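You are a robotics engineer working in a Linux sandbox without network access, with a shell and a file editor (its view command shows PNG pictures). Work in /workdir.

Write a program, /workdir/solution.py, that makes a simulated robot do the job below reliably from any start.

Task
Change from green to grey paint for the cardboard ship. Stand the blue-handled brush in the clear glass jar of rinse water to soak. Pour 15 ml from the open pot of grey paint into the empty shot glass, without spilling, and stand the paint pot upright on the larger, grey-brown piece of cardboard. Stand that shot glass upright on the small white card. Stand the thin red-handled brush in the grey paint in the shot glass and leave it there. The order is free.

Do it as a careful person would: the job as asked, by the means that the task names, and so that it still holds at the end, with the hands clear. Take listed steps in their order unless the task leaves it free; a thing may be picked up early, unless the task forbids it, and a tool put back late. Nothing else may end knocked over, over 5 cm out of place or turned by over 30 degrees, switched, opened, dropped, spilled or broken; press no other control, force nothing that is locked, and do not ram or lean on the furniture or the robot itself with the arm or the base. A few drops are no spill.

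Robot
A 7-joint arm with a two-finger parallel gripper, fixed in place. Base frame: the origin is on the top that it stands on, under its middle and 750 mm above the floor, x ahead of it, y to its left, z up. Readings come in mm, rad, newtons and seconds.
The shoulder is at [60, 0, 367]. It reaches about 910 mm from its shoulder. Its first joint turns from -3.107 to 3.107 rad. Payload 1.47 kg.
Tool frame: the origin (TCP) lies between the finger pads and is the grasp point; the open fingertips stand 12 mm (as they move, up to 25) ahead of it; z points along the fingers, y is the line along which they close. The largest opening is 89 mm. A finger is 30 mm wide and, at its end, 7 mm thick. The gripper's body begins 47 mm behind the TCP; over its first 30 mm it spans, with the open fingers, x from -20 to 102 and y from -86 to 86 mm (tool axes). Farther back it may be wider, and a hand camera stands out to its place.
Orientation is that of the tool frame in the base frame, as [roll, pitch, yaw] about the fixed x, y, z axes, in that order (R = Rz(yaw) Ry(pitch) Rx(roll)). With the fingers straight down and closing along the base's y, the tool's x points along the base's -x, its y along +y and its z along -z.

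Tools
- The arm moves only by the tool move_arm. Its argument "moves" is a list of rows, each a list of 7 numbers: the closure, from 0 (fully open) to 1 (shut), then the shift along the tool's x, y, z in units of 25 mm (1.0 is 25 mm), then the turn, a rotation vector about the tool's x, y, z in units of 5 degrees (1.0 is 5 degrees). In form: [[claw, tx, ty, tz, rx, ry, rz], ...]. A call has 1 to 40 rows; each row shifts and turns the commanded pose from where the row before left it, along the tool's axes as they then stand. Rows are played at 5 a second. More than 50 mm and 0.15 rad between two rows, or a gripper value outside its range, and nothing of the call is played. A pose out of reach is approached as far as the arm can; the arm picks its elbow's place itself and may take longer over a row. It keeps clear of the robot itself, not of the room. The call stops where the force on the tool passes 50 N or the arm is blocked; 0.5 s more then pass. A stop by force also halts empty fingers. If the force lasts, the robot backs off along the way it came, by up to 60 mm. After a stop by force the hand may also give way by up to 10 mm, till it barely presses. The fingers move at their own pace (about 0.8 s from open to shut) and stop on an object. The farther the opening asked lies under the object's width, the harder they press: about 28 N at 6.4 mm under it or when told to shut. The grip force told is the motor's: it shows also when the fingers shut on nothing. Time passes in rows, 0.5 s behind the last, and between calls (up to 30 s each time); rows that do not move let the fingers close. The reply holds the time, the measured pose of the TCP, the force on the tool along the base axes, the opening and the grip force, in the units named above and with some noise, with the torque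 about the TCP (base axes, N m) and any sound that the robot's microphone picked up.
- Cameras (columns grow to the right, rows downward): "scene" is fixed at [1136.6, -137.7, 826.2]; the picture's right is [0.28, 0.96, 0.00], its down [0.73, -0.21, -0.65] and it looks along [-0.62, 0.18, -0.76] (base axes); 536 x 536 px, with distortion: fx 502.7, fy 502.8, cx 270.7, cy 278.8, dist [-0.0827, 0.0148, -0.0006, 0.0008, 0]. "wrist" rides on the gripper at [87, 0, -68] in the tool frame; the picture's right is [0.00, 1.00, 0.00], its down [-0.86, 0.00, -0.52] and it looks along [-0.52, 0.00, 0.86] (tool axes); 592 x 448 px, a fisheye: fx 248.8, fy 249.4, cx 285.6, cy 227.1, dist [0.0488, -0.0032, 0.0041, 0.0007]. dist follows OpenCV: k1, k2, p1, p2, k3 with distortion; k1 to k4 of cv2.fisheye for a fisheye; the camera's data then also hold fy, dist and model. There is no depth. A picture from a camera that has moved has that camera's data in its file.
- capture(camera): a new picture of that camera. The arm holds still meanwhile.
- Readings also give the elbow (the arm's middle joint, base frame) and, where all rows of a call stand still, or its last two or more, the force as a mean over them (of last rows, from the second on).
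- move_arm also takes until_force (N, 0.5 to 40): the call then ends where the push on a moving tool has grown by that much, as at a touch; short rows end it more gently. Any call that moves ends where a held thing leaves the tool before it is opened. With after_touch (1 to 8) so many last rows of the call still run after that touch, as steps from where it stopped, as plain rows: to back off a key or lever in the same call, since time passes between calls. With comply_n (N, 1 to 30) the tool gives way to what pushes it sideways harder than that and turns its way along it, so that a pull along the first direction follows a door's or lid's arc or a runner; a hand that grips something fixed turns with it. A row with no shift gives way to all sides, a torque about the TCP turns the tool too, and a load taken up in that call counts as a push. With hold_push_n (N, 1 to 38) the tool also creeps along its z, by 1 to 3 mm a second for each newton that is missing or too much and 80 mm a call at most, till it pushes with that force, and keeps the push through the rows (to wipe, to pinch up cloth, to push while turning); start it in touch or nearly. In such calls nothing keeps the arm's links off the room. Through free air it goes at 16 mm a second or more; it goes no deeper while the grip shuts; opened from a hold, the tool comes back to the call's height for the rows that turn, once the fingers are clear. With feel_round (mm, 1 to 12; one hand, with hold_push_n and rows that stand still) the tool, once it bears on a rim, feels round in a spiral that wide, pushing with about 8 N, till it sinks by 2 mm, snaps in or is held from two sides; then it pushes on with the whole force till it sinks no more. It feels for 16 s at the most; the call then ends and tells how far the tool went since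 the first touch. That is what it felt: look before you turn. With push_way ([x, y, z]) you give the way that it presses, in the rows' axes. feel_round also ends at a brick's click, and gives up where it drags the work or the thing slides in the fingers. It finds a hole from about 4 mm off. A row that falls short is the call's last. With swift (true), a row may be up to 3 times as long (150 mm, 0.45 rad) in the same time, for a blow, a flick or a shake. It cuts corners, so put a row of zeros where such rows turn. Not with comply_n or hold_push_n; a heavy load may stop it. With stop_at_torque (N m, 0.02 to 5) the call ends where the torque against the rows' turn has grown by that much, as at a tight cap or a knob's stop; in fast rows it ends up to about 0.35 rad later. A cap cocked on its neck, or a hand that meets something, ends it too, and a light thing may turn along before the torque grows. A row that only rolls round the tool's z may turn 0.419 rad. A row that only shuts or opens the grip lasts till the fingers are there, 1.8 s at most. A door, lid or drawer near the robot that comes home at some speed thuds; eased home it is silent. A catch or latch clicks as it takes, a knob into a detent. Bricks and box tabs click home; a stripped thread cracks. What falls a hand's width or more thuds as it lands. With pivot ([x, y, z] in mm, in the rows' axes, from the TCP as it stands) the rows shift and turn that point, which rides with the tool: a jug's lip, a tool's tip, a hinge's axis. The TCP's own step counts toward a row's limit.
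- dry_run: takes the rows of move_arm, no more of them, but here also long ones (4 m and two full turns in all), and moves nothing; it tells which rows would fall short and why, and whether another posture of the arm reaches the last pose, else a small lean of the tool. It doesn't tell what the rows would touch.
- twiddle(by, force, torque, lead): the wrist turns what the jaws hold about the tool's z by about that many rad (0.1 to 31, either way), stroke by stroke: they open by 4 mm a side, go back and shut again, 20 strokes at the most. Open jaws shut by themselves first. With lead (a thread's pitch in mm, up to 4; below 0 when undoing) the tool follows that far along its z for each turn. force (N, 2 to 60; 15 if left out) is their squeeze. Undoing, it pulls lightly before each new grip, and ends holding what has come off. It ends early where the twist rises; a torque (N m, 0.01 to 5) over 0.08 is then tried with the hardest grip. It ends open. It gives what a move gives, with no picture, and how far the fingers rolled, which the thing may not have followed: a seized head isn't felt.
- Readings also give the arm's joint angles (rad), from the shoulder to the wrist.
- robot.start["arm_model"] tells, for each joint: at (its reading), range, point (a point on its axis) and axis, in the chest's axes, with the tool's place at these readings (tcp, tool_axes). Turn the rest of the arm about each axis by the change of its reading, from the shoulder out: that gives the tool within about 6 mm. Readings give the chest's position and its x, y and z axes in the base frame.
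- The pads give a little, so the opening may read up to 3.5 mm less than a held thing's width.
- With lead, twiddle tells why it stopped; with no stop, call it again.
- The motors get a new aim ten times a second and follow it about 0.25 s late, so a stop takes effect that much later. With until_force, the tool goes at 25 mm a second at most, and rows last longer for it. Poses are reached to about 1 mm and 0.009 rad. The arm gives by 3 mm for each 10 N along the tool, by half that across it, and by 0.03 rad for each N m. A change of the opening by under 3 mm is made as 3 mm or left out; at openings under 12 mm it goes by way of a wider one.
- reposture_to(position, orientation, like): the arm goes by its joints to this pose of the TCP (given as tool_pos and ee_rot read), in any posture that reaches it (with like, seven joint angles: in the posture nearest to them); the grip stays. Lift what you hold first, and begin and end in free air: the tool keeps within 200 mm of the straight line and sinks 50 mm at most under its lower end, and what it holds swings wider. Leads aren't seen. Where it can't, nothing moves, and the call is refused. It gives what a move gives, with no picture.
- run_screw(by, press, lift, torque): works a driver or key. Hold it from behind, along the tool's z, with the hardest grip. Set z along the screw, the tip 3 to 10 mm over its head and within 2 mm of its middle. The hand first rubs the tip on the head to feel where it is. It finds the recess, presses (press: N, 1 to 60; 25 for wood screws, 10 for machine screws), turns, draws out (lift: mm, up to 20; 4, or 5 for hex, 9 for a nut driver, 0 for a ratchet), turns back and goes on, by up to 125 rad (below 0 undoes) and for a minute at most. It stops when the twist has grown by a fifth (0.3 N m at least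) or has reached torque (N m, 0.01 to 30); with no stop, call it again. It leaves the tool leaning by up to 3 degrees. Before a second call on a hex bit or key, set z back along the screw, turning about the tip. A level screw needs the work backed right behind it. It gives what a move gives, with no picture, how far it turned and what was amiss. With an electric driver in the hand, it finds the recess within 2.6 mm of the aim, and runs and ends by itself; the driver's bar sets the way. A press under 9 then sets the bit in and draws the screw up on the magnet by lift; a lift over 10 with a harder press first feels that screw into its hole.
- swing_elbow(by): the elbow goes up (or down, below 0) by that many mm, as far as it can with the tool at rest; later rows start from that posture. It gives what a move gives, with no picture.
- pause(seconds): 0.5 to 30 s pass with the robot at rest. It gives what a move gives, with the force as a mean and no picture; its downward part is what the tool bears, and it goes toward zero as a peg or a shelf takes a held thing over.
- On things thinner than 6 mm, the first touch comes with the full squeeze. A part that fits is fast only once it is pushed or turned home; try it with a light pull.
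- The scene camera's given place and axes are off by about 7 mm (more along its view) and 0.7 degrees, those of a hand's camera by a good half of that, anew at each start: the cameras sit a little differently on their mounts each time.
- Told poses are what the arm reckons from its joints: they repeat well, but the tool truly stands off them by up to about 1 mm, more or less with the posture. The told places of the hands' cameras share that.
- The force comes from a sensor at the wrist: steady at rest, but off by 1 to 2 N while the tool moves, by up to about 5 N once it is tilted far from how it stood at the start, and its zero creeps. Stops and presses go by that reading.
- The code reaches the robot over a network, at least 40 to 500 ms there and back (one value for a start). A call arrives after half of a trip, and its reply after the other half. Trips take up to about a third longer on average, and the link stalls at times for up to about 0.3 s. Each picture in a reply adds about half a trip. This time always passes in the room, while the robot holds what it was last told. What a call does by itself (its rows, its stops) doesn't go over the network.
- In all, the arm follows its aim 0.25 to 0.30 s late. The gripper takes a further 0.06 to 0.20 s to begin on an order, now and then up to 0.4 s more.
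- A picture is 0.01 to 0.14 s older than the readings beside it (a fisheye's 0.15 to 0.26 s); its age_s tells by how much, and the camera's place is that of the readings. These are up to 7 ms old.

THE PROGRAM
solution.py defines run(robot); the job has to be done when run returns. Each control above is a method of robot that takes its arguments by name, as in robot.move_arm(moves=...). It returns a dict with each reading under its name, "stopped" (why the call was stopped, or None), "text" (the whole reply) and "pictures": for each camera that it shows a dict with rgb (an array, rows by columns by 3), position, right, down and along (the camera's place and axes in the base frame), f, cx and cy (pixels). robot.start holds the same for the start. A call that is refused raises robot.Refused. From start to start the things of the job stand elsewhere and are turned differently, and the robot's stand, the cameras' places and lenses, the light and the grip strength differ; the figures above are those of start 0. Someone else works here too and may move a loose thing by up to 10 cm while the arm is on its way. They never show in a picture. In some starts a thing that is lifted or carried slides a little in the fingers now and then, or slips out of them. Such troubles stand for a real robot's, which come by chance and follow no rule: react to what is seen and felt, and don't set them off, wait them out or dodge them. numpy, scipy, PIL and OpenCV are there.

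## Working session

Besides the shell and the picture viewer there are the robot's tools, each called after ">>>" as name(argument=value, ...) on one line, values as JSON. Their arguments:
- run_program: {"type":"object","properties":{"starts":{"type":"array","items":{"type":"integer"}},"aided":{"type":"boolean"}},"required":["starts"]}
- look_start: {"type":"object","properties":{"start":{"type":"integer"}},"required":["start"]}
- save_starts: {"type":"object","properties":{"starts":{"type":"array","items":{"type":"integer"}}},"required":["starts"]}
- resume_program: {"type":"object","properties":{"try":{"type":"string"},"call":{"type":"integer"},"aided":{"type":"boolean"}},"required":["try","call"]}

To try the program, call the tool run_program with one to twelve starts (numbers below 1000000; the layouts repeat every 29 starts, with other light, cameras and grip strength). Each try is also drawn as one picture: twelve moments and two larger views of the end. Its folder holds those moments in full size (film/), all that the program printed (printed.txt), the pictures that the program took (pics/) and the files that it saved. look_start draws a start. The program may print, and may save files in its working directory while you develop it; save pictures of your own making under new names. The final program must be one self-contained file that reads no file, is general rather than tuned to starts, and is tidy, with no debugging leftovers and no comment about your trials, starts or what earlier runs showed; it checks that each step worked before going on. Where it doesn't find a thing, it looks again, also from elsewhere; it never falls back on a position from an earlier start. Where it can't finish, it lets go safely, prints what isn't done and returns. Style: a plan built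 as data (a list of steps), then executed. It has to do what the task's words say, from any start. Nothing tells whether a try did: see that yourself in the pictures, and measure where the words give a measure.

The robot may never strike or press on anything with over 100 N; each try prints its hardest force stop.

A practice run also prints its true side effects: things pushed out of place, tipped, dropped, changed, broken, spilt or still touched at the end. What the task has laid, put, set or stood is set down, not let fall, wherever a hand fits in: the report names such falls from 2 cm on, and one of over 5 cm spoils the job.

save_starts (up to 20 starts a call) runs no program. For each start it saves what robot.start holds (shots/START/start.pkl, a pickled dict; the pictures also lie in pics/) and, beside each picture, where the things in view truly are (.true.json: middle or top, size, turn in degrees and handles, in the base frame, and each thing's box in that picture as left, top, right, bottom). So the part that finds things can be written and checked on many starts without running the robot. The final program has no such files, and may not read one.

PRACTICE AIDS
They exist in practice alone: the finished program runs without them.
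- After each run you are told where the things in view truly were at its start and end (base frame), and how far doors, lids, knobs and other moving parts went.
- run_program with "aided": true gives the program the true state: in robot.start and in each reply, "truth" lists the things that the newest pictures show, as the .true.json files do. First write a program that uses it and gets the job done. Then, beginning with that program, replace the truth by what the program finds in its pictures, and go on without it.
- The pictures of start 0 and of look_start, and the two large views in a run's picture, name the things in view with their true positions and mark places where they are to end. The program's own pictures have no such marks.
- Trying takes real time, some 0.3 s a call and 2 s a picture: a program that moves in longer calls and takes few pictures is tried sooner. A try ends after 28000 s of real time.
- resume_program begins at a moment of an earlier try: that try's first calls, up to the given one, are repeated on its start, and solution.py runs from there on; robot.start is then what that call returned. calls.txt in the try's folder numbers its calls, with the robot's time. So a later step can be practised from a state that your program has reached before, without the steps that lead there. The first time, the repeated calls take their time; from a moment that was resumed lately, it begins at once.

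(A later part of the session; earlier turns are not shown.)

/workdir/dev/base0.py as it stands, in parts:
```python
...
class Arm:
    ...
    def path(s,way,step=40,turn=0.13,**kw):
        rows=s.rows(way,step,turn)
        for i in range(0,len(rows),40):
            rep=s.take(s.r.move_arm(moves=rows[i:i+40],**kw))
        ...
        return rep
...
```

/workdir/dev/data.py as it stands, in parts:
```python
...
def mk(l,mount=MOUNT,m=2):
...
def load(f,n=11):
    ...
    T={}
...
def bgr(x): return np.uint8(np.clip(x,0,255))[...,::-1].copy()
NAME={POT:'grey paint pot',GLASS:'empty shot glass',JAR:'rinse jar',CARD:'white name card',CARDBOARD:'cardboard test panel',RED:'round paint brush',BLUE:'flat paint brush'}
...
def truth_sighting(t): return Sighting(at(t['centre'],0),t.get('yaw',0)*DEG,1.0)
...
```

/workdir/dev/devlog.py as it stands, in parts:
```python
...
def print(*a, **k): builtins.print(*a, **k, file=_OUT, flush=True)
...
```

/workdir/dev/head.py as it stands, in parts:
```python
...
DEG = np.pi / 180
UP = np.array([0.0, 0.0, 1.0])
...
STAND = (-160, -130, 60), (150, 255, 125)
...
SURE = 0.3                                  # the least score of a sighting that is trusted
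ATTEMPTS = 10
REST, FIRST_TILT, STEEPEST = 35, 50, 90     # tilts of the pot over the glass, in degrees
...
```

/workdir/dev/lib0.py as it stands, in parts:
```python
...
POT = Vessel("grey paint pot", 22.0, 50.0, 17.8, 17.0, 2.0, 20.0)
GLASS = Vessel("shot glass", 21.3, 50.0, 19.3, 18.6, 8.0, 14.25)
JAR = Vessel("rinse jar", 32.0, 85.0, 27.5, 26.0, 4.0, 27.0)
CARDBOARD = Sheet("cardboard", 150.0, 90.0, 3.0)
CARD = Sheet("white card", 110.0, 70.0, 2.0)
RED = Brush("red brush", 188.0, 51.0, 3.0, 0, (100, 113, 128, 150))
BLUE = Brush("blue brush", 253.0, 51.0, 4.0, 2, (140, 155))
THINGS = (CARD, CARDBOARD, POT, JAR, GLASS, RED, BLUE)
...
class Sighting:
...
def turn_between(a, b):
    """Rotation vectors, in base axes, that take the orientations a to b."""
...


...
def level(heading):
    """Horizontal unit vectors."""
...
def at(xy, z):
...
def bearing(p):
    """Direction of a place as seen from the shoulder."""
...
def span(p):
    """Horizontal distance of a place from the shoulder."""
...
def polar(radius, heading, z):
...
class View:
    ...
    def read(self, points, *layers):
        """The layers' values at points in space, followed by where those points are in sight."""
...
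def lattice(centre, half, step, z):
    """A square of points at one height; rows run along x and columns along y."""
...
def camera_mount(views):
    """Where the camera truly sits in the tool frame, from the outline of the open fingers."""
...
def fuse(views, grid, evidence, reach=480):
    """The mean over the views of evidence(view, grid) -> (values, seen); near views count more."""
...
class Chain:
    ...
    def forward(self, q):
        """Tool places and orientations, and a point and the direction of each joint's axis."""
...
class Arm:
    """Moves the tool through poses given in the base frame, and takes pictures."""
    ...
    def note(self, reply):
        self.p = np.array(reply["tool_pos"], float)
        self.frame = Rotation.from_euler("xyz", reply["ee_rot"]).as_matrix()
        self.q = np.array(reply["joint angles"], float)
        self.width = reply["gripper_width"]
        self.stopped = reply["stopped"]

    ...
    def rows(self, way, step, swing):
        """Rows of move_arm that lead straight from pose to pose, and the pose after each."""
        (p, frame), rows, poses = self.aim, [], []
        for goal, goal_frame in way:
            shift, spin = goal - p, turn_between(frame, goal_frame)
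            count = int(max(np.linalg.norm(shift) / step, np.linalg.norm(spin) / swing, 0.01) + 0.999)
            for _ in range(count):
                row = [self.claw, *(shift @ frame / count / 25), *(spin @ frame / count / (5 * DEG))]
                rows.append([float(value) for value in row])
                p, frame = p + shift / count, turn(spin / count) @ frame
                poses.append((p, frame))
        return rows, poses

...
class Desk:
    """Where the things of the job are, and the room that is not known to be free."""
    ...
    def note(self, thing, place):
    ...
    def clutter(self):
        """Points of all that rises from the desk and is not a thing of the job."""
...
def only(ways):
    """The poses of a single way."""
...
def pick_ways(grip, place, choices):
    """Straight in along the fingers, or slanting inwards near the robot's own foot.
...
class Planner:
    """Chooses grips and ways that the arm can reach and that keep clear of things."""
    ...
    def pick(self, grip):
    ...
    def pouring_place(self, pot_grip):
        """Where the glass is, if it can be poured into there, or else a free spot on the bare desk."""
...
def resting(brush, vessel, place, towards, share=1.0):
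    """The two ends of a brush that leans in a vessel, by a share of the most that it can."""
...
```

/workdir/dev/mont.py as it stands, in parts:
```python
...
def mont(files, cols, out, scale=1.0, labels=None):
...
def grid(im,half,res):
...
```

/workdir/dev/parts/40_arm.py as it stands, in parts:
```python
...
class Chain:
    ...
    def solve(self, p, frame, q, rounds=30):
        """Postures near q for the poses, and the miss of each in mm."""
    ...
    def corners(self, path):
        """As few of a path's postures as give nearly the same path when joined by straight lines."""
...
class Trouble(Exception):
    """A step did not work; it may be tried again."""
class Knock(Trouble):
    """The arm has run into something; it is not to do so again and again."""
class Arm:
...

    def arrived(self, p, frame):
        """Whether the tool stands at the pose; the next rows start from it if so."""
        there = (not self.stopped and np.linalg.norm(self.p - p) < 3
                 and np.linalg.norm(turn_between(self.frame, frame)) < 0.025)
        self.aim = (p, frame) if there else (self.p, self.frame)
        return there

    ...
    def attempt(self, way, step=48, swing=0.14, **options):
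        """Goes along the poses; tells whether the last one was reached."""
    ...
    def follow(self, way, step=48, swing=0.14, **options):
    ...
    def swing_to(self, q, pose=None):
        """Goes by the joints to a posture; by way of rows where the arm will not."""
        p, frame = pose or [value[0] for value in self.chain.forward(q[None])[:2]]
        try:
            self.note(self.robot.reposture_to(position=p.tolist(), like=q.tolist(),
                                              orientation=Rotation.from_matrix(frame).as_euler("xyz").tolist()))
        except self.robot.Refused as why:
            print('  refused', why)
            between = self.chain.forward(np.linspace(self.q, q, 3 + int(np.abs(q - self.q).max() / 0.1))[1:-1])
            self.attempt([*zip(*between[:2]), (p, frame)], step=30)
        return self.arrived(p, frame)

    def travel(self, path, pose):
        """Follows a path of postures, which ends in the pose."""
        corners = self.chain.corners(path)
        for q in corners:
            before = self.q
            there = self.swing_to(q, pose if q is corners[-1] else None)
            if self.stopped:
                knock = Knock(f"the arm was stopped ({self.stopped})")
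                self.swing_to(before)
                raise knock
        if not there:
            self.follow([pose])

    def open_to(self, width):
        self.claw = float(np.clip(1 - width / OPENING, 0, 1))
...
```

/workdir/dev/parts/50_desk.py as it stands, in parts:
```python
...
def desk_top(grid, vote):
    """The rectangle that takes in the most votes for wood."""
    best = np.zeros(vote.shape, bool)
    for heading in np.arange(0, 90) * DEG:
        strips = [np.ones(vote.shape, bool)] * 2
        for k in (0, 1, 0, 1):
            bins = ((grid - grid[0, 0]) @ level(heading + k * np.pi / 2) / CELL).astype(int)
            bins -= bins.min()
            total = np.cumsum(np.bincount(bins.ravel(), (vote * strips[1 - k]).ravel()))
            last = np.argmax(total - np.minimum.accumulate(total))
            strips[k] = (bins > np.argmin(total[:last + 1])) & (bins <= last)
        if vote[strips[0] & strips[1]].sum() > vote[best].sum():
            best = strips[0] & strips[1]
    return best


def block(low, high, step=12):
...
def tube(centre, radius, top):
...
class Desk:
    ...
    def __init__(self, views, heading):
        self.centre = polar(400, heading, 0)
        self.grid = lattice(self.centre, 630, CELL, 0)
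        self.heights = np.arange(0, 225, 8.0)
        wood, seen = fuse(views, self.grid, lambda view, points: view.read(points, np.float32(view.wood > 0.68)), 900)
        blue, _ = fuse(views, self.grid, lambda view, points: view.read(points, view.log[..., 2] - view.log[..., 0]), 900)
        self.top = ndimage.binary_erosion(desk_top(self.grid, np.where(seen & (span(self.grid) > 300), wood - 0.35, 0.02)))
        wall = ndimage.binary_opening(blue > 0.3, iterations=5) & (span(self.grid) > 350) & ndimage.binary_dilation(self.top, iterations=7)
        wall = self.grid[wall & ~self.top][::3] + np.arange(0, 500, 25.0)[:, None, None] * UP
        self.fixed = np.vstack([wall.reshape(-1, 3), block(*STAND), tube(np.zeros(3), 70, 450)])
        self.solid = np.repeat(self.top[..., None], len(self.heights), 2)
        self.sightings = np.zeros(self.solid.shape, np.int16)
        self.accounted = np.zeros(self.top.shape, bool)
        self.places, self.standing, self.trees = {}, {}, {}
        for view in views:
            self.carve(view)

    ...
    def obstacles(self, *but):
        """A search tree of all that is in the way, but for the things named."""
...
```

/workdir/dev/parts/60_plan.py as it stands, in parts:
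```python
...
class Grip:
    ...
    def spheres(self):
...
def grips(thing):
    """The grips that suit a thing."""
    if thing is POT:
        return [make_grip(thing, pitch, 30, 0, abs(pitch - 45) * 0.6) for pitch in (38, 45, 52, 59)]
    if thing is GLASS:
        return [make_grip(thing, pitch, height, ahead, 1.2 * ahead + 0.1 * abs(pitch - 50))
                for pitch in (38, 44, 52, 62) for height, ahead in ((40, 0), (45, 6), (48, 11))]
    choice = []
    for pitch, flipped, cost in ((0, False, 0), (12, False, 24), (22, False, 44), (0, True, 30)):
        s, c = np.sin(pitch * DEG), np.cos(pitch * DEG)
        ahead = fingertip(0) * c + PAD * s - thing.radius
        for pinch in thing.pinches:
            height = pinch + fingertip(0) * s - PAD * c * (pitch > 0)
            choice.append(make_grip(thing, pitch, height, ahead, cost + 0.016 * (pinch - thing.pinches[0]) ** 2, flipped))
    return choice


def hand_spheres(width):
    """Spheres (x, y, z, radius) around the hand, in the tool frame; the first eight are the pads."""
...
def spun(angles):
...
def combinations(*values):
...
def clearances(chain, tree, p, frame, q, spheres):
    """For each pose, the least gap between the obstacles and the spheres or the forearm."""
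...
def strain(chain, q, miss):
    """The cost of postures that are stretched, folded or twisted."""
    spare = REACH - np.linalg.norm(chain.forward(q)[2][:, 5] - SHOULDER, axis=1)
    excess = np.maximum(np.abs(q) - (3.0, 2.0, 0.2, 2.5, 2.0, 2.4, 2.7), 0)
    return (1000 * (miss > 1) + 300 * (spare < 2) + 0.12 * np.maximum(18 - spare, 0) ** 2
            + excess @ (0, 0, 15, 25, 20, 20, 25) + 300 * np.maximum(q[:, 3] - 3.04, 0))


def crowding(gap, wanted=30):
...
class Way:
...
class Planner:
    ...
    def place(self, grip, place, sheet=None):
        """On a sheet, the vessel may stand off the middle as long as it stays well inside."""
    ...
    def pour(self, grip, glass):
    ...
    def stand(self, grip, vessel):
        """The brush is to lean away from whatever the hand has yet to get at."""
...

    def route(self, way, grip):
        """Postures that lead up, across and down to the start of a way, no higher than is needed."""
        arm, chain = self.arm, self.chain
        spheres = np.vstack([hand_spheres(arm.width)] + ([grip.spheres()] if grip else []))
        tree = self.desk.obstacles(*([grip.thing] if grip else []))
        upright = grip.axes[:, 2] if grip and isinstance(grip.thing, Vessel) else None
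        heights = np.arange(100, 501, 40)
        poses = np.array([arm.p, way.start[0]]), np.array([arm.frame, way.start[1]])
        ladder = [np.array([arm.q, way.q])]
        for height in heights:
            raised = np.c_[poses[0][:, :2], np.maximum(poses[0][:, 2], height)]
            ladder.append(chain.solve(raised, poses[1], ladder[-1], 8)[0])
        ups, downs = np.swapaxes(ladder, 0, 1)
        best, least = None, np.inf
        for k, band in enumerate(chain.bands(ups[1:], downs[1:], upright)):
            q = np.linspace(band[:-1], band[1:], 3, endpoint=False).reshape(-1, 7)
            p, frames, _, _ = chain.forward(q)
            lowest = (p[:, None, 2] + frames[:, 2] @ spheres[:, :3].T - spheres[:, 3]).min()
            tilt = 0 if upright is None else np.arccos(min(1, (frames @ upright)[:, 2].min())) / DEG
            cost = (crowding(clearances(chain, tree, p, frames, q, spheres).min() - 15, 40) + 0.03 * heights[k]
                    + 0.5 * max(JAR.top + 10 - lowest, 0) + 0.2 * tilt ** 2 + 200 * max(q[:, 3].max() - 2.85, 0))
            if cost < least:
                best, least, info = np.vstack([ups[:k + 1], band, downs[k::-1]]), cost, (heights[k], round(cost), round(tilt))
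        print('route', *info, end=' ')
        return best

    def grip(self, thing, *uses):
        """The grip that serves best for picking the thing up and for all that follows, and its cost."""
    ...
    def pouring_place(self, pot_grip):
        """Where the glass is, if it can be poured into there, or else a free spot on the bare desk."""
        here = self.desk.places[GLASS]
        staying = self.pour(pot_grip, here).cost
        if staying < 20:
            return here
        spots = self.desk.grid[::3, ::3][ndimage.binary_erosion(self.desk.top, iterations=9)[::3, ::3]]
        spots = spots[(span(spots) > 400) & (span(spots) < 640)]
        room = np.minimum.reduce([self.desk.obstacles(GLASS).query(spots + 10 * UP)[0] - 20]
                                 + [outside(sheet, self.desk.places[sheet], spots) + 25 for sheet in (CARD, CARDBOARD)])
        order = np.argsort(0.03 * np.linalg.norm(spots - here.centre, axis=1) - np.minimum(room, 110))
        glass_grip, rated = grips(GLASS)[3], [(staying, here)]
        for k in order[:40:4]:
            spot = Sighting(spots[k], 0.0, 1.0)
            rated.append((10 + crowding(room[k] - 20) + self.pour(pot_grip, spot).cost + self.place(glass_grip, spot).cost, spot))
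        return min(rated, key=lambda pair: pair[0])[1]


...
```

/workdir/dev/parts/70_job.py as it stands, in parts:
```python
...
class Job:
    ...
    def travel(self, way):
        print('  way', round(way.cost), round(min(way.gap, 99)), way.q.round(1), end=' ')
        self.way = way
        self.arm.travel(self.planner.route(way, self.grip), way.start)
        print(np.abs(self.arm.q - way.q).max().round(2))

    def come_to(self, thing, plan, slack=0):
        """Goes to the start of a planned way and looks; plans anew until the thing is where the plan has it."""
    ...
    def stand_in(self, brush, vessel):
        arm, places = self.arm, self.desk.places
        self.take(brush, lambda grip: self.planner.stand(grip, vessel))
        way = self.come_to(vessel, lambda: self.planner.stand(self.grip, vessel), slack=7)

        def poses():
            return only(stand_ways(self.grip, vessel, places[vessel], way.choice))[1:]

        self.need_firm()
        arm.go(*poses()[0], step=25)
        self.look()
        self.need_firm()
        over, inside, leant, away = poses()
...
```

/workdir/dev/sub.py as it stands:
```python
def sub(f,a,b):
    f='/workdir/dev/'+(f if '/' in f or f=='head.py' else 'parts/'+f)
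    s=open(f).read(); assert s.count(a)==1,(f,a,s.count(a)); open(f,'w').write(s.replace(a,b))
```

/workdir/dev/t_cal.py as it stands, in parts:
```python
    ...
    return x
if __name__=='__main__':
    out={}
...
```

```bash
cd /workdir/dev && cat > t_bslide.py <<'E'
from data import *
for f in sorted(glob.glob(f'/workdir/runs/{sys.argv[1]}*/log.pkl')):
    D=pickle.load(open(f,'rb'))
    if 'trace' not in D: continue
    rel=None; t0=None; out=[]
    for t in D['trace']:
        if t['tool_pos'] is None: continue
        p=np.array(t['tool_pos']); R=Rotation.from_euler('xyz',t['ee_rot']).as_matrix(); w=t['gripper_width']
        if t['stopped'] and 'left the tool' in t['stopped'] and rel is not None: out.append(f"LEFT t{t['clock']-t0:.1f} z{p[2]:.0f}")
        if not 3<w<10:
            if out and nm.startswith(sys.argv[2]): print(f.split('/')[-2],'|',' | '.join(out[:7]))
            rel=None; out=[]; continue
        B=[x for x in t['truth'] or [] if 'paint brush' in x['name'] and np.linalg.norm(np.array(x['centre'])-p)<90]
        if not B: continue
        x=B[0]; nm=x['name']; r=(np.array(x['centre'])-p)@R; cur=r[[0,2]]
        if rel is None: rel=cur; t0=t['clock']; out.append(f'{cur.round(1)} w{w}')
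        elif (np.abs(cur-rel)>1.7).any():
            out.append(f"t{t['clock']-t0:.1f} {(cur-rel).round(1)} g{(-R[2])[[0,2]].round(1)}"); rel=cur
E
python t_bslide.py 02 round | cut -c1-220;
```

```text
020_start1 | [-10.8  22.8] w6.0
020_start18 | [ 5.  23.6] w5.9
020_start22 | [-57.4  23.6] w4.8
020_start24 | [-60.3  24.4] w4.3 | LEFT t3.6 z63
020_start24 | [-45.5  36.4] w4.3
021_start10 | [-8.1 23.9] w6.0 | LEFT t5.2 z180
021_start10 | [ 7.4 25.1] w6.0 | t19.9 [-1.9  0.4] g[-0.9  0.4]
021_start12 | [-58.  23.] w4.8
021_start24 | [-60.3  22.6] w5.0 | t10.3 [-2.  -0.2] g[-1.   0.2]
021_start26 | [-8.1 22.6] w6.0
021_start26 | [-58.9  20.7] w4.8 | t69.2 [-1.8 -0.4] g[-1. -0.] | t93.0 [-1.9 -0.7] g[-1. -0.]
021_start3 | [-59.3  21.5] w4.8
021_start8 | [-59.6  22. ] w4.8 | t4.6 [12.4 31.9] g[0. 1.] | t11.1 [0.5 1.7] g[-1.   0.2] | t52.9 [-2.1  1.4] g[-1.   0.2] | t66.0 [-2.3  1.4] g[-1.   0.2] | t141.6 [-1.8  2.1] g[-0.2  0.9] | t145.8 [-12.  -14.7] g[0. 1
022_start17 | [-5.7 22. ] w5.9
022_start19 | [20.1 21.9] w6.0 | t11.2 [2.5 0.1] g[0.6 0.8]
022_start21 | [-10.4  21.8] w6.0
022_start23 | [-8.2 22.4] w6.1
022_start25 | [-17.4  21.9] w5.9
022_start27 | [-18.2  22.6] w6.0
022_start8 | [-24.5  30.1] w5.2 | t4.9 [3.3 7.9] g[0.2 1. ] | t6.4 [1.7 5. ] g[0.2 1. ] | t26.0 [-3.5 -7.3] g[0.2 1. ] | t29.4 [-1.8 -5.4] g[0.2 1. ]
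022_start8 | [-9.8 21.8] w6.0 | t9.5 [1.9 1. ] g[-1.   0.2]
023_start13 | [-6.  22.4] w6.0 | t27.3 [ 2.  -0.3] g[-0.9  0.3]
023_start14 | [-8.6 21.5] w6.0
023_start15 | [-8.2 21.6] w6.0 | t10.9 [2.1 0.6] g[-1.   0.2]
023_start16 | [-8.5 21.9] w6.1 | t18.0 [1.7 0.8] g[-1.   0.2]
023_start2 | [-9.9 21.8] w5.9 | t4.5 [-0.   2.3] g[-0.  1.] | LEFT t7.6 z211
023_start20 | [-10.2  21.9] w6.0
023_start4 | [-7.4 22.1] w5.9
023_start5 | [-5.7 21.9] w6.1
023_start6 | [-7.9 21.8] w5.9 | LEFT t1.7 z49
023_start6 | [-7.9 21.9] w5.9 | LEFT t5.6 z212
023_start6 | [-8.  22.2] w5.9
023_start7 | [-10.6  22.1] w5.9 | t9.0 [1.7 0.2] g[-1.   0.2]
023_start9 | [-8.9 21.9] w6.1
```

```bash
cd /workdir/dev && python t_bslide.py 0[12] flat | grep " t" | cut -c1-220; sed -n '/stand the red brush/,$p' ../runs/023_start6/dev.txt | cut -c1-150 | head -24
```

```text
015_start1 | [-37.9  22.7] w6.8 | t27.3 [1.9 0.2] g[-1.   0.2]
015_start3 | [-35.8  22.9] w6.8 | t9.2 [1.8 0.9] g[-0.2  1. ]
015_start6 | [-36.  23.] w6.8 | t12.3 [-3.   0.3] g[-0.8  0.6]
020_start1 | [-19.1  21.8] w7.2 | t9.4 [2.1 0.3] g[-0.4  0.6]
020_start10 | [-11.8  23.2] w7.2 | t6.2 [-1.8  1. ] g[-0.5  0.7] | t23.4 [-2.9 -1. ] g[-0.9  0.3]
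020_start18 | [-15.9  22.2] w7.3 | t10.3 [-2.6  0.2] g[-0.3  0.7]
021_start26 | [-15.4  20.9] w7.1 | t9.1 [-3.8  1.2] g[-0.8  0.6]
021_start8 | [-17.  21.] w7.1 | t6.0 [-1.9  0.4] g[-0.  1.]
022_start25 | [-12.7  21. ] w7.1 | t9.6 [-2.   1.3] g[-1.   0.1]
022_start8 | [-19.   21.2] w7.1 | t6.2 [-2.6  1.2] g[-0.  1.]
023_start14 | [-15.5  20.3] w7.2 | t14.8 [-3.2  1.4] g[-1.   0.2]
023_start15 | [-14.   20.5] w7.2 | t8.8 [-1.4  1.7] g[-1.   0.2]
023_start16 | [-14.7  21.1] w7.2 | t7.6 [-1.8  1.3] g[-1.   0.2]
023_start7 | [-14.1  20.9] w7.3 | t5.7 [-1.8  0. ] g[-0.2  1. ]
stand the red brush in the shot glass
  way 12 55 [ 0.7 -0.2 -0.   2.8 -0.   0.5 -0.4] route 100 5 0 0.04
  spot red brush 0.92 0.7 err [2.  1.4]
  touch True [ 0.6 -0.4  0.3] 24.3
  grip 5.9 [-0.4  0.4 -0.2] inhand [-1.9  0.2 -0.2] tilt 0 vs 0 0
  [stop] 138 stopped in row 4: the held thing left the tool; the commanded pose is now the measured one
  the arm stopped short (stopped in row 4: the held thing left the tool; the commanded pose is now the measured one)
  way 22 38 [ 0.1  0.   0.   2.6  0.5  0.8 -2.5] route 140 4 0 0.18
  spot red brush 0.92 196.4 err [-0.2  0.7]
  way 26 55 [ 0.7 -0.2 -0.   2.9  0.   0.5 -0.4] route 100 3 0 0.09
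  spot red brush 0.93 2.2 err [1.8 0.8]
  touch True [-0.1  0.1  0.2] 24.0
  grip 5.9 [-0.2 -0.  -0.1] inhand [-1.9  0.2 -0.1] tilt 1 vs 0 0
  seat [ 0.8  0.  -3.5] 0.25 5.9 inhand [-2.7  0.2  0.6] tilt 1 vs 2
  way 2 31 [ 1.4  0.9 -0.   2.1  0.4 -1.3 -0. ] route 220 7 0   [stop] 154 the held thing left the tool; the commanded pose is now the measured one
  the arm was stopped (the held thing left the tool; the commanded pose is now the measured one)
  way 21 36 [ 0.1  0.   0.   2.6  0.5  0.8 -2.5] route 100 3 0 0.1
  spot red brush 0.93 229.5 err [-0.8  1.3]
  way 8 55 [ 0.8 -0.  -0.   2.7  0.   0.5 -0.3] route 100 3 0 0.24
  spot red brush 0.93 2.8 err [0.7 1.7]
  touch True [-0.2  0.2  0.3] 24.0
  grip 5.9 [0.1 0.1 0.2] inhand [-2.   0.1  0.2] tilt 0 vs 0 0
  seat [ 0.   0.  -2.3] 0.25 5.9 inhand [-2.1  0.1  0.5] tilt 0 vs 1
  way 1 31 [ 0.6  0.9  0.   2.1 -0.4 -1.3  0. ] route 220 7 0   refused it found no way there; nothing moved
```

```bash
cd /workdir/dev && cat > t_map.py <<'E'
from data import *
ims=[]
for r in sys.argv[1:]:
    f=glob.glob(f'/workdir/runs/{r}/log.pkl')[0]
    D=pickle.load(open(f,'rb')); L=[l for l in D['log'] if 'look_from' in l['tag']]
    n=[i for i,l in enumerate(D['log']) if 'look_from' not in l['tag']][0]; L=D['log'][:n][-13:]
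    mount=camera_mount([mk(l) for l in L]); V=[mk(l,mount) for l in L]
    d=Desk(V,np.mean([bearing(v.p) for v in V[5:8]]))
    T={}
    for l in L[::-1]:
        for t in l.get('truth') or []: T[t['name']]=t
    if T:
        for th in THINGS: d.note(th,truth_sighting(T[NAME[th]]))
    g=lattice(d.centre,630,3,0)
    im=bgr(np.stack([fuse(V,g,lambda v,p:v.read(p,v.rgb[...,k].copy()),900)[0] for k in range(3)],-1))
    def px(p): return tuple(int(x) for x in ((p-g[0,0])[:2]/3)[::-1])
    for p in d.fixed[::7]: cv2.circle(im,px(p),1,(0,0,255),-1)
    for p in d.clutter():
        if p[2]>20: cv2.circle(im,px(p),0,(255,0,255),-1)
    for p in d.grid[d.top&~ndimage.binary_erosion(d.top)]: cv2.circle(im,px(p),0,(0,255,0),-1)
    cv2.circle(im,px(d.centre),4,(0,255,255),-1)
    ims.append(im)
mont(ims,3,'/workdir/view/a.png',1.0,sys.argv[1:])
E
python t_map.py 023_start11 022_start26 023_start4 023_start2 023_start16 023_start20; grep -B2 -A2 "stopped short" ../runs/023_start{4,9}/dev.txt | cut -c1-160
```

```text
../runs/023_start4/dev.txt-find the things on the desk
../runs/023_start4/dev.txt:  the arm stopped short (out of reach)
../runs/023_start4/dev.txt-  scores [0.76, 0.73, 0.43, 0.47, 0.71, np.float64(0.87), np.float64(0.79)]
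../runs/023_start4/dev.txt-pour 15 ml of grey paint into the shot glass
--
../runs/023_start9/dev.txt-find the things on the desk
../runs/023_start9/dev.txt:  the arm stopped short (out of reach)
../runs/023_start9/dev.txt-  scores [0.71, 0.46, 0.53, 0.85, 0.78, np.float64(0.92), np.float64(0.86)]
../runs/023_start9/dev.txt-pour 15 ml of grey paint into the shot glass
```

View /workdir/view/a.png

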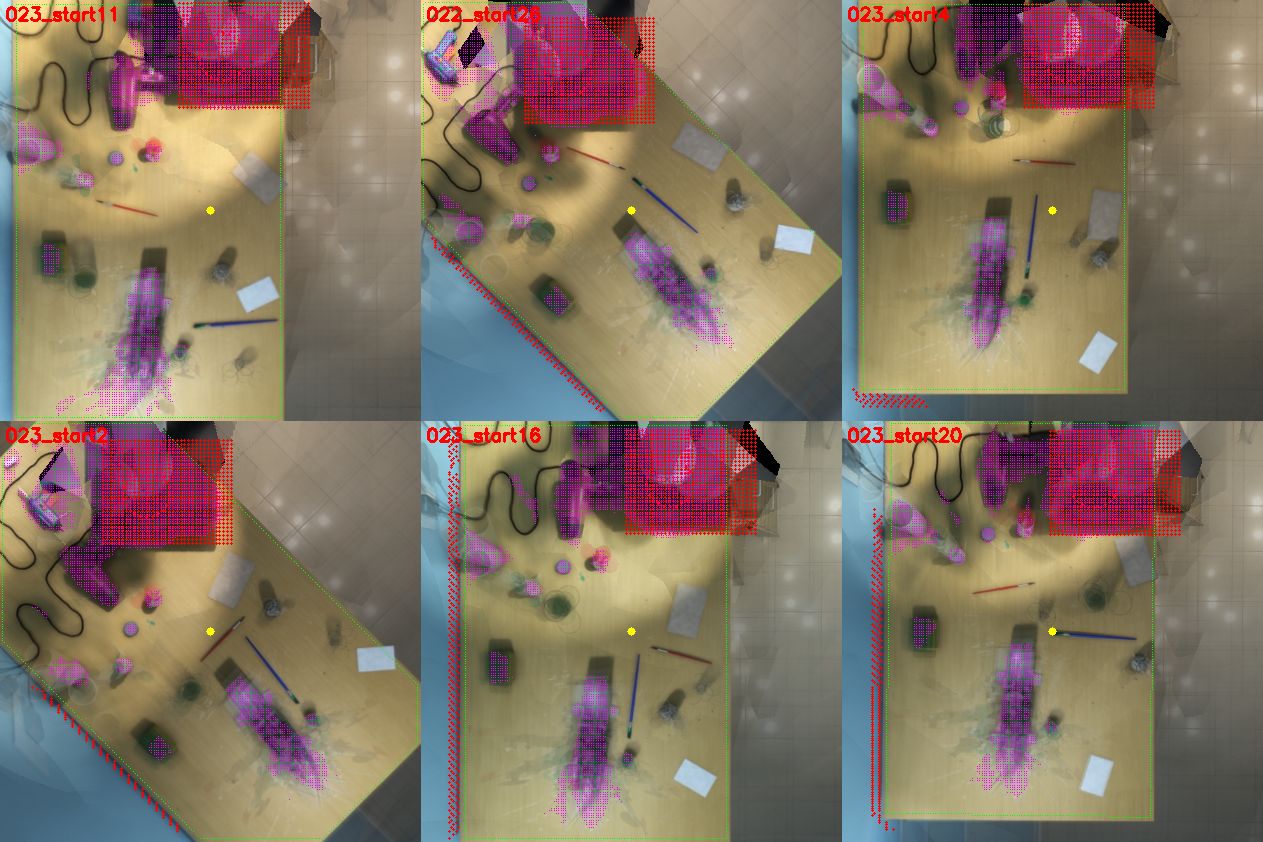

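```bash
cd /workdir/dev && python - <<'E'
from data import *
for r in ('023_start4','023_start9','023_start11'):
    D=pickle.load(open(f'/workdir/runs/{r}/log.pkl','rb'))
    k=[i for i,t in enumerate(D['trace']) if t['name']=='move_arm'][1]
    for t in D['trace'][max(k-3,0):k+3]:
        if t['tool_pos'] is not None: print(r,t['n'],t['name'],t['clock'],np.array(t['tool_pos']),np.array(t['ee_rot']),np.array(t['joint angles']),t['force'],round(span(np.array(t['tool_pos']))))
E
sed -n 1,30p ../runs/023_start4/calls.txt | cut -c1-200 | tail -22
```

```text
023_start4 23 reposture_to 26.8 [ 730.  -204.   304.8] [ 3.14 -0.56 -0.3 ] [-0.29  0.47 -0.    1.71 -0.01  0.41  0.02] [0.5, 0.3, 0.0] 700
023_start4 25 reposture_to 28.9 [750.1 120.9 304.9] [ 3.14 -0.56  0.17] [ 0.17  0.47  0.    1.7  -0.01  0.41  0.01] [0.5, 0.3, 0.1] 701
023_start4 26 move_arm 30.6 [750.6 114.2 304.7] [-3.14 -0.56  0.16] [ 0.16  0.47  0.01  1.71  0.    0.4  -0.  ] [0.5, 0.2, -0.1] 700
023_start4 27 move_arm 31.6 [750.6 114.2 304.8] [-3.14 -0.56  0.16] [ 0.16  0.47  0.01  1.71  0.    0.4  -0.  ] [0.5, 0.3, -0.3] 700
023_start4 28 reposture_to 33.6 [611.5 284.2 304.8] [-3.14 -0.45  0.48] [ 0.47  0.25  0.01  1.97 -0.    0.47 -0.  ] [0.6, 0.4, -0.1] 620
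023_start9 19 reposture_to 27.8 [ 558.2 -490.9  304.1] [ 3.14 -0.56 -0.78] [-0.76  0.47 -0.02  1.71  0.01  0.4  -0.01] [0.3, -0.1, -0.2] 699
023_start9 21 reposture_to 29.9 [ 729.9 -202.   304.3] [-3.14 -0.56 -0.29] [-0.29  0.47  0.    1.71  0.    0.41  0.  ] [0.3, 0.3, -0.1] 700
023_start9 22 move_arm 31.8 [ 728.7 -208.7  305.8] [-3.14 -0.56 -0.3 ] [-0.3   0.47  0.    1.7   0.    0.41 -0.01] [0.4, -0.3, -0.2] 701
023_start9 23 move_arm 33.1 [ 728.7 -208.6  305.8] [-3.14 -0.56 -0.3 ] [-0.3   0.47  0.    1.7   0.    0.41 -0.01] [0.2, -0.2, -0.2] 700
023_start9 24 reposture_to 34.8 [ 468.1 -345.1  305.5] [ 3.14 -0.36 -0.69] [-0.65  0.02 -0.05  2.21  0.    0.55 -0.01] [0.1, -0.2, -0.5] 534
023_start11 19 reposture_to 21.4 [ 566.1 -483.6  305. ] [-3.14 -0.56 -0.77] [-0.75  0.47 -0.02  1.71  0.01  0.41 -0.  ] [0.1, 0.2, -0.3] 700
023_start11 21 reposture_to 22.9 [ 732.3 -196.5  304.4] [ 3.14 -0.56 -0.28] [-0.28  0.47  0.    1.71 -0.01  0.41  0.01] [0.5, 0.9, -0.4] 700
023_start11 22 move_arm 23.8 [ 729.4 -203.1  305.6] [ 3.14 -0.56 -0.29] [-0.3   0.46  0.01  1.71  0.    0.41 -0.01] [-0.1, 0.1, 0.0] 700
023_start11 23 move_arm 24.8 [ 729.4 -203.1  305.6] [ 3.14 -0.56 -0.29] [-0.3   0.46  0.01  1.71  0.    0.41 -0.01] [0.0, 0.1, 0.0] 700
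023_start11 24 reposture_to 26.2 [ 469.1 -342.4  305.1] [-3.14 -0.36 -0.69] [-0.64  0.02 -0.05  2.22  0.01  0.54 -0.02] [0.1, 0.1, -0.5] 533
9 10.4 s capture
10 12.1 s reposture_to
11 12.3 s capture
12 14.1 s reposture_to
13 14.3 s capture
14 16.8 s reposture_to
15 18.4 s reposture_to
16 18.5 s capture
17 20.9 s reposture_to
18 21.1 s capture
19 23.0 s reposture_to
20 23.2 s capture
21 24.9 s reposture_to
22 25.0 s capture
23 26.8 s reposture_to
24 27.0 s capture
25 28.9 s reposture_to
26 30.6 s move_arm
27 31.6 s move_arm
28 33.6 s reposture_to
29 34.9 s reposture_to
30 36.6 s reposture_to
```

```bash
cd /workdir/dev && python - <<'E'
from sub import sub
sub('40_arm.py','''    def arrived(self, p, frame):
        """Whether the tool stands at the pose; the next rows start from it if so."""
        there = (not self.stopped and np.linalg.norm(self.p - p) < 3
                 and np.linalg.norm(turn_between(self.frame, frame)) < 0.025)
''','''    def arrived(self, p, frame, slack=3):
        """Whether the tool stands at the pose; the next rows start from it if so."""
        there = (not self.stopped and np.linalg.norm(self.p - p) < slack
                 and np.linalg.norm(turn_between(self.frame, frame)) < slack / 120)
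''')
sub('40_arm.py','''            self.attempt([*zip(*between[:2]), (p, frame)], step=30)
        return self.arrived(p, frame)
''','''            self.attempt([*zip(*between[:2]), (p, frame)], step=30)
        self.arrived(p, frame, 10)
''')
sub('40_arm.py','''            there = self.swing_to(q, pose if q is corners[-1] else None)
            if self.stopped:
                knock = Knock(f"the arm was stopped ({self.stopped})")
                self.swing_to(before)
                raise knock
        if not there:
            self.follow([pose])
''','''            self.swing_to(q, pose if q is corners[-1] else None)
            if self.stopped and "left the tool" in self.stopped:
                raise Trouble("the load has slipped out of the fingers")
            if self.stopped:
                knock = Knock(f"the arm was stopped ({self.stopped})")
                self.swing_to(before)
                raise knock
        self.follow([pose])
''')
sub('50_desk.py','''    """The rectangle that takes in the most votes for wood."""
    best = np.zeros(vote.shape, bool)
''','''    """The rectangle that takes in the most votes for wood, and the heading of one of its sides."""
    best = np.zeros(vote.shape, bool), 0.0
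''')
sub('50_desk.py','''        if vote[strips[0] & strips[1]].sum() > vote[best].sum():
            best = strips[0] & strips[1]
    return best
''','''        if vote[strips[0] & strips[1]].sum() > vote[best[0]].sum():
            best = strips[0] & strips[1], heading
    return best


def wall(views, top, heading):
    """Points of the wall: it rises behind that edge of the desk beyond which the pictures show the most blue."""
    def blueness(points):
        return sum((seen & (log[:, 2] - log[:, 0] > 0.3)).sum() for log, seen in (view.read(points, view.log) for view in views))

    along = np.arange(-1000, 1001, 20.0)[:, None]
    edges = [((top @ out).max() * out + along * np.cross(UP, out), out) for out in level(heading + np.arange(4) * np.pi / 2)]
    edge, out = max(edges, key=lambda pair: blueness(pair[0] + 70 * pair[1]))
    return (edge + 10 * out + np.arange(0, 700, 25.0)[:, None, None] * UP).reshape(-1, 3)
''')
sub('50_desk.py','''        blue, _ = fuse(views, self.grid, lambda view, points: view.read(points, view.log[..., 2] - view.log[..., 0]), 900)
        self.top = ndimage.binary_erosion(desk_top(self.grid, np.where(seen & (span(self.grid) > 300), wood - 0.35, 0.02)))
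        wall = ndimage.binary_opening(blue > 0.3, iterations=5) & (span(self.grid) > 350) & ndimage.binary_dilation(self.top, iterations=7)
        wall = self.grid[wall & ~self.top][::3] + np.arange(0, 500, 25.0)[:, None, None] * UP
        self.fixed = np.vstack([wall.reshape(-1, 3), block(*STAND), tube(np.zeros(3), 70, 450)])
''','''        top, side = desk_top(self.grid, np.where(seen & (span(self.grid) > 300), wood - 0.35, 0.02))
        self.top = ndimage.binary_erosion(top)
        self.fixed = np.vstack([wall(views, self.grid[top], side), block(*STAND), tube(np.zeros(3), 70, 450)])
''')
sub('60_plan.py','''        spots = spots[(span(spots) > 400) & (span(spots) < 640)]
''','''        spots = spots[(span(spots) > 380) & (span(spots) < 700) & (np.abs(bearing(spots) - bearing(self.desk.centre)) < 45 * DEG)]
''')
sub('60_plan.py','''        order = np.argsort(0.03 * np.linalg.norm(spots - here.centre, axis=1) - np.minimum(room, 110))
        glass_grip, rated = grips(GLASS)[3], [(staying, here)]
        for k in order[:40:4]:
            spot = Sighting(spots[k], 0.0, 1.0)
            rated.append((10 + crowding(room[k] - 20) + self.pour(pot_grip, spot).cost + self.place(glass_grip, spot).cost, spot))
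        return min(rated, key=lambda pair: pair[0])[1]
''','''        costs = 10 + 0.015 * np.linalg.norm(spots - here.centre, axis=1) + crowding(room - 20)
        promise, glass_grip, rated = np.minimum(room, 110) - 3 * costs, grips(GLASS)[3], [(staying, here)]
        for _ in range(12):
            k = np.argmax(promise)
            promise[np.linalg.norm(spots - spots[k], axis=1) < 45] = -np.inf
            spot = Sighting(spots[k], 0.0, 1.0)
            rated.append((costs[k] + self.pour(pot_grip, spot).cost + self.place(glass_grip, spot).cost, spot))
        return min(rated, key=lambda pair: pair[0])[1]
''')
sub('60_plan.py','''((0, False, 0), (12, False, 24), (22, False, 44), (0, True, 30))''','''((0, False, 0), (12, False, 24), (22, False, 44), (33, False, 90), (0, True, 30))''')
sub('60_plan.py','''    def route(self, way, grip):''','''    def turning(self, way, grip):
        """A pose as near to the hand as can be, in which it is already turned as at the start of a way."""
        (p, frame), here, swing = way.start, self.arm.p, bearing(self.arm.p) - bearing(way.start[0])
        spans, heights = combinations(np.linspace(span(p), span(here), 9), (240, 300)).T
        places = polar(spans, bearing(here), 0) + heights[:, None] * UP
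        frames = np.tile(spun(swing) @ frame, (len(places), 1, 1))
        q, miss = self.chain.solve(places, frames, np.tile(way.q + swing * np.eye(7)[0], (len(places), 1)))
        gap = clearances(self.chain, self.desk.obstacles(grip.thing), places, frames, q,
                         np.vstack([hand_spheres(self.arm.width), grip.spheres()]))
        total = (strain(self.chain, q, miss) + crowding(gap - 10) + 0.1 * np.linalg.norm(places - here, axis=1)
                 + 20 * np.maximum(np.abs(q - way.q)[:, 4:].max(1) - 0.7, 0))
        k = np.argmin(total)
        return Way(total[k], gap[k], None, (places[k], frames[k]), q[k])

    def route(self, way, grip):''')
sub('70_job.py','''        self.way = way
        self.arm.travel(''','''        if way.cost >= UNREACHED:
            raise Trouble("the place is out of the arm's reach")
        self.way = way
        self.arm.travel(''')
sub('60_plan.py','1000 * (miss > 1)','UNREACHED * (miss > 1)')
sub('head.py','ATTEMPTS = 10','UNREACHED = 1000.0                          # the cost of a way that the arm cannot follow\nATTEMPTS = 10')
sub('70_job.py','''        way = self.come_to(vessel, lambda: self.planner.stand(self.grip, vessel), slack=7)
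''','''        if arm.frame[2, 2] < -0.8:
            self.travel(self.planner.turning(self.planner.stand(self.grip, vessel), self.grip))
        way = self.come_to(vessel, lambda: self.planner.stand(self.grip, vessel), slack=7)
''')
E
sh mk.sh; cat t_plan.py; python t_map.py 023_start11 022_start26 023_start4 023_start2 023_start16 023_start20
```

```text
from data import *
import lib0, os
def desc(g): 
    f=g.axes.T; return ("F" if g.axes[0,2]<0 else "")+f"p{np.arcsin(-f[2,2])/DEG:.0f} h{-(g.axes.T@g.foot)[2]:.0f}"
def wd(w,pl): return f"{w.cost:.0f}/g{min(w.gap,99):.0f}/{wrap(w.choice[0,0]-bearing(pl.centre))/DEG:.0f}"
fs=surveys()[int(sys.argv[1])::int(sys.argv[2])]
for f in fs:
    t0=time.time(); c=f.replace('log.pkl','desk.pkl')
    if not os.path.exists(c):
        d,V,T=mkdesk(f); D=pickle.load(open(f,'rb')); S=D['start'] if isinstance(D,dict) and 'start' in D else pickle.load(open('/workdir/runs/013_start4/log.pkl','rb'))['start']; S.pop('pictures'); pickle.dump((d,S),open(c,'wb'))
    d,S=pickle.load(open(c,'rb'))
    d.places={next(t for t in THINGS if t.name==k.name):v for k,v in d.places.items()}; d.trees={}
    class R: start=S
    P=Planner(Arm(R),d); pl=d.places
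    o=f.split('start')[1].split('/')[0]
    here=P.pour(grips(POT)[1],pl[GLASS]); o+=f" stay@{span(pl[GLASS].centre):.0f} {here.cost:.0f}/g{min(here.gap,99):.0f}"
    spot=P.pouring_place(grips(POT)[1])
    if spot is not pl[GLASS]: o+=' MOVE'; d.note(GLASS,spot)
    g,c=P.grip(POT,lambda g:P.pour(g,pl[GLASS]),lambda g:P.place(g,pl[CARDBOARD],CARDBOARD))
    o+=f" POT {desc(g)} {wd(P.pick(g),pl[POT])} pour {wd(P.pour(g,pl[GLASS]),pl[GLASS])} put {wd(P.place(g,pl[CARDBOARD],CARDBOARD),pl[CARDBOARD])}"
    d.note(POT,Sighting(pl[CARDBOARD].centre,0,1))
    g,c=P.grip(GLASS,lambda g:P.place(g,pl[CARD],CARD)); w=P.place(g,pl[CARD],CARD)
    o+=f" |GL {desc(g)} {wd(P.pick(g),pl[GLASS])} {wd(w,pl[CARD])}"
    d.note(GLASS,Sighting(pl[CARD].centre+at(w.choice[0,1:],2),0,1))
    for b,v in ((BLUE,JAR),(RED,GLASS)):
        g,c=P.grip(b,lambda g:P.stand(g,v)); w=P.stand(g,v); k=P.pick(g)
        o+=f" |{b.name[:3]} {desc(g)} {k.cost:.0f}/g{min(k.gap,99):.0f} {wd(w,pl[v])},{wrap(w.choice[0,1]-bearing(pl[v].centre))/DEG:.0f}"
        d.stand(b,resting(b,v,pl[v],w.choice[0,1]))
    print(o,f'{time.time()-t0:.0f}s',flush=True)
```

View /workdir/view/a.png

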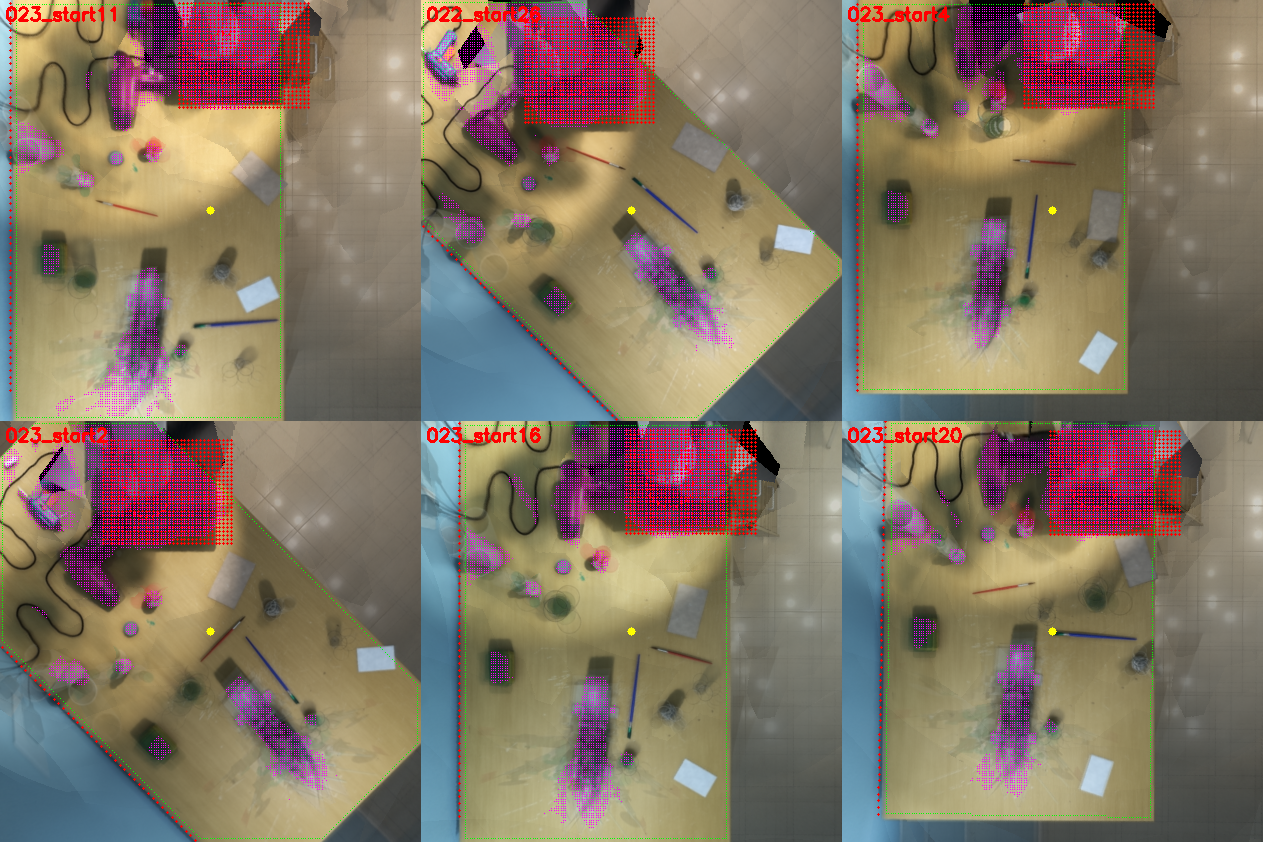

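```bash
cd /workdir/dev && cat > t_plan2.py <<'E'
from data import *
import lib0, os, io, contextlib
def desc(g): 
    f=g.axes.T; return ("F" if g.axes[0,2]<0 else "")+f"p{abs(np.arcsin(-f[2,2])/DEG):.0f}h{-(g.axes.T@g.foot)[2]:.0f}"
def layouts():
    M={}
    for f in sorted(glob.glob('/workdir/runs/0[12]*/log.pkl')):
        if int(f.split('runs/')[1][:3])>=18: M[int(f.split('start')[1].split('/')[0])%29]=f
    return [M[k] for k in sorted(M)]
def getdesk(f):
    c=f.replace('log.pkl','desk2.pkl')
    if not os.path.exists(c):
        D=pickle.load(open(f,'rb'))
        n=[i for i,l in enumerate(D['log']) if 'look_from' not in l['tag']][0]; L=D['log'][:n][-13:]
        mount=camera_mount([mk(l) for l in L]); V=[mk(l,mount) for l in L]
        d=Desk(V,np.mean([bearing(v.p) for v in V[5:8]])); T={}
        for l in L[::-1]:
            for t in l.get('truth') or []: T[t['name']]=t
        for th in THINGS: d.note(th,truth_sighting(T[NAME[th]]))
        S=D['start']; S.pop('pictures'); pickle.dump((d,S),open(c,'wb'))
    d,S=pickle.load(open(c,'rb'))
    d.places={next(t for t in THINGS if t.name==k.name):v for k,v in d.places.items()}; d.trees={}
    return d,S
if __name__=='__main__':
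  for f in layouts()[int(sys.argv[1])::int(sys.argv[2])]:
    t0=time.time(); d,S=getdesk(f)
    class R: start=S
    A=Arm(R); P=Planner(A,d); pl=d.places
    def put(q): A.q=q; A.p,A.frame=[v[0] for v in A.chain.forward(q[None])[:2]]
    def go(w,g=None):
        A.width=2*g.thing.radius if g else 80
        b=io.StringIO()
        with contextlib.redirect_stdout(b): P.route(w,g)
        put(w.q); r=int(b.getvalue().split()[2]); return f"{w.cost:.0f}"+(f"g{w.gap:.0f}" if w.gap<12 else "")+(f"r{r}" if r>25 else "")
    def down(pose):
        q=A.q[None]
        for _ in range(2): q,_m=A.chain.solve(pose[0][None],pose[1][None],q)
        put(q[0])
    def take(th,*uses):
        g,c=P.grip(th,*uses); w=P.pick(g); s=desc(g)+' '+go(w); p,fr=only(pick_ways(g,pl[th],w.choice))[-1]; down((p+25*UP,fr)); return g,s
    o=f.split('start')[1].split('/')[0]
    here=P.pour(grips(POT)[1],pl[GLASS]); o+=f" stay {here.cost:.0f}"
    spot=P.pouring_place(grips(POT)[1])
    if spot is not pl[GLASS]:
        g,s=take(GLASS,lambda g:P.place(g,spot)); o+=f' MOVE {np.linalg.norm(spot.centre-pl[GLASS].centre):.0f} {s} {go(P.place(g,spot),g)}'; d.note(GLASS,spot)
    g,s=take(POT,lambda g:P.pour(g,pl[GLASS]),lambda g:P.place(g,pl[CARDBOARD],CARDBOARD))
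    o+=f" |POT {s} {go(P.pour(g,pl[GLASS]),g)} {go(P.place(g,pl[CARDBOARD],CARDBOARD),g)}"
    d.note(POT,Sighting(pl[CARDBOARD].centre,0,1))
    g,s=take(GLASS,lambda g:P.place(g,pl[CARD],CARD)); w=P.place(g,pl[CARD],CARD)
    o+=f" |GL {s} {go(w,g)}"
    d.note(GLASS,Sighting(pl[CARD].centre+at(w.choice[0,1:],2),0,1))
    for b,v in ((BLUE,JAR),(RED,GLASS)):
        g,s=take(b,lambda g:P.stand(g,v)); A.width=6; t=P.turning(P.stand(g,v),g); dist=np.linalg.norm((t.start[0]-A.p)[:2]); st=go(t,g); q0=A.q; w=P.stand(g,v)
        o+=f" |{b.name[:3]} {s} T{dist:.0f}:{st} dq{np.abs(w.q-q0)[4:].max():.1f} {go(w,g)}"
        d.stand(b,resting(b,v,pl[v],w.choice[0,1]))
    print(o,f'{time.time()-t0:.0f}s',flush=True)
E
(OMP_NUM_THREADS=1 python t_plan2.py 0 2 > /tmp/p0.txt 2>&1 &  OMP_NUM_THREADS=1 python t_plan2.py 1 2 > /tmp/p1.txt 2>&1; wait); cat /tmp/p0.txt /tmp/p1.txt | sort -n
```

```text
                        ~~~~~~~^^^
      ~~~~~~~~~~~~~~~~~~~~~~~~~~~~~~~~~~~~~~~~~~~~~~~~~~~~~~~~~~~~~~~~~^^^
    n=[i for i,l in enumerate(D['log']) if 'look_from' not in l['tag']][0]; L=D['log'][:n][-13:]
    t0=time.time(); d,S=getdesk(f)
  File "/workdir/dev/t_plan2.py", line 14, in getdesk
  File "/workdir/dev/t_plan2.py", line 26, in <module>
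IndexError: list index out of range
Traceback (most recent call last):
1 stay 7 |POT p45h30 8 8 14 |GL p44h40 2 4 |blu p0h140 16 T0:19 dq0.2 2 |red Fp0h100 16 T177:29 dq0.4 13 23s
3 stay 1013 MOVE 184 p52h40 2 1 |POT p45h30 3 6 35 |GL p52h40 3 1 |blu p0h140 16 T0:19 dq0.1 14 |red p0h113 31g9 T66:20 dq0.1 0 26s
5 stay 1023 MOVE 223 p62h40 2 2 |POT p45h30 2 4 13 |GL p52h40 2 2 |blu p0h140 2 T0:19 dq0.1 2 |red p0h100 15 T222:33 dq0.5 0 26s
7 stay 1014 MOVE 275 p52h40 2 3 |POT p45h30 3 4 5 |GL p52h40 1 1 |blu p0h140 4 T0:19 dq0.0 3 |red p0h100 13 T200:30 dq0.4 0 23s
9 stay 6 |POT p45h30 8 9 22 |GL p38h40 6 8 |blu p0h140 1 T201:29 dq0.4 21 |red p0h100 4 T135:25 dq0.5 2 28s
11 stay 1017 MOVE 313 p38h48 18 2 |POT p45h30 2 6 10 |GL p52h40 1 0 |blu p0h140 27 T0:19 dq0.2 0 |red p0h100 3 T0:19 dq0.2 1 26s
13 stay 5 |POT p45h30 6 6 16 |GL p52h40 2 1 |blu p0h140 3 T0:19 dq0.0 4 |red p0h100 37 T286:38 dq0.3 0 23s
15 stay 5 |POT p45h30 6 4 19 |GL p52h40 3 2 |blu p0h140 2 T0:19 dq0.3 4 |red p0h100 9 T192:27 dq0.2 0 22s
17 stay 4 |POT p45h30 3 4 12 |GL p38h40 2 6 |blu p0h140 1 T0:19 dq0.1 0 |red p0h100 3 T115:22 dq0.4 1 26s
19 stay 1022 MOVE 206 p52h40 2 2 |POT p45h30 20 4 7 |GL p38h40 12 18 |blu p0h140 2 T0:19 dq0.2 8 |red Fp0h113 4 T37:19 dq0.4 13 34s
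21 stay 9 |POT p45h30 3 9 18 |GL p52h40 6 2 |blu p0h140 10 T0:19 dq0.2 1 |red p0h100 23 T153:31 dq0.5 1 25s
23 stay 1014 MOVE 328 p38h48 6 2 |POT p45h30 7 4 18 |GL p52h40 2 1 |blu p0h140 13 T0:19 dq0.0 4 |red p0h100 23g11 T197:27 dq0.1 0 30s
25 stay 1013 MOVE 193 p52h40 2 1 |POT p45h30 1 6 12 |GL p52h40 2 2 |blu p0h140 20 T0:19 dq0.1 4 |red p0h113 10 T93:21 dq0.1 1 29s
27 stay 7 |POT p45h30 12 10 4 |GL p38h40 6 3 |blu p0h140 10 T0:19 dq0.0 3 |red p0h100 18 T245:35 dq0.5 1 26s
```

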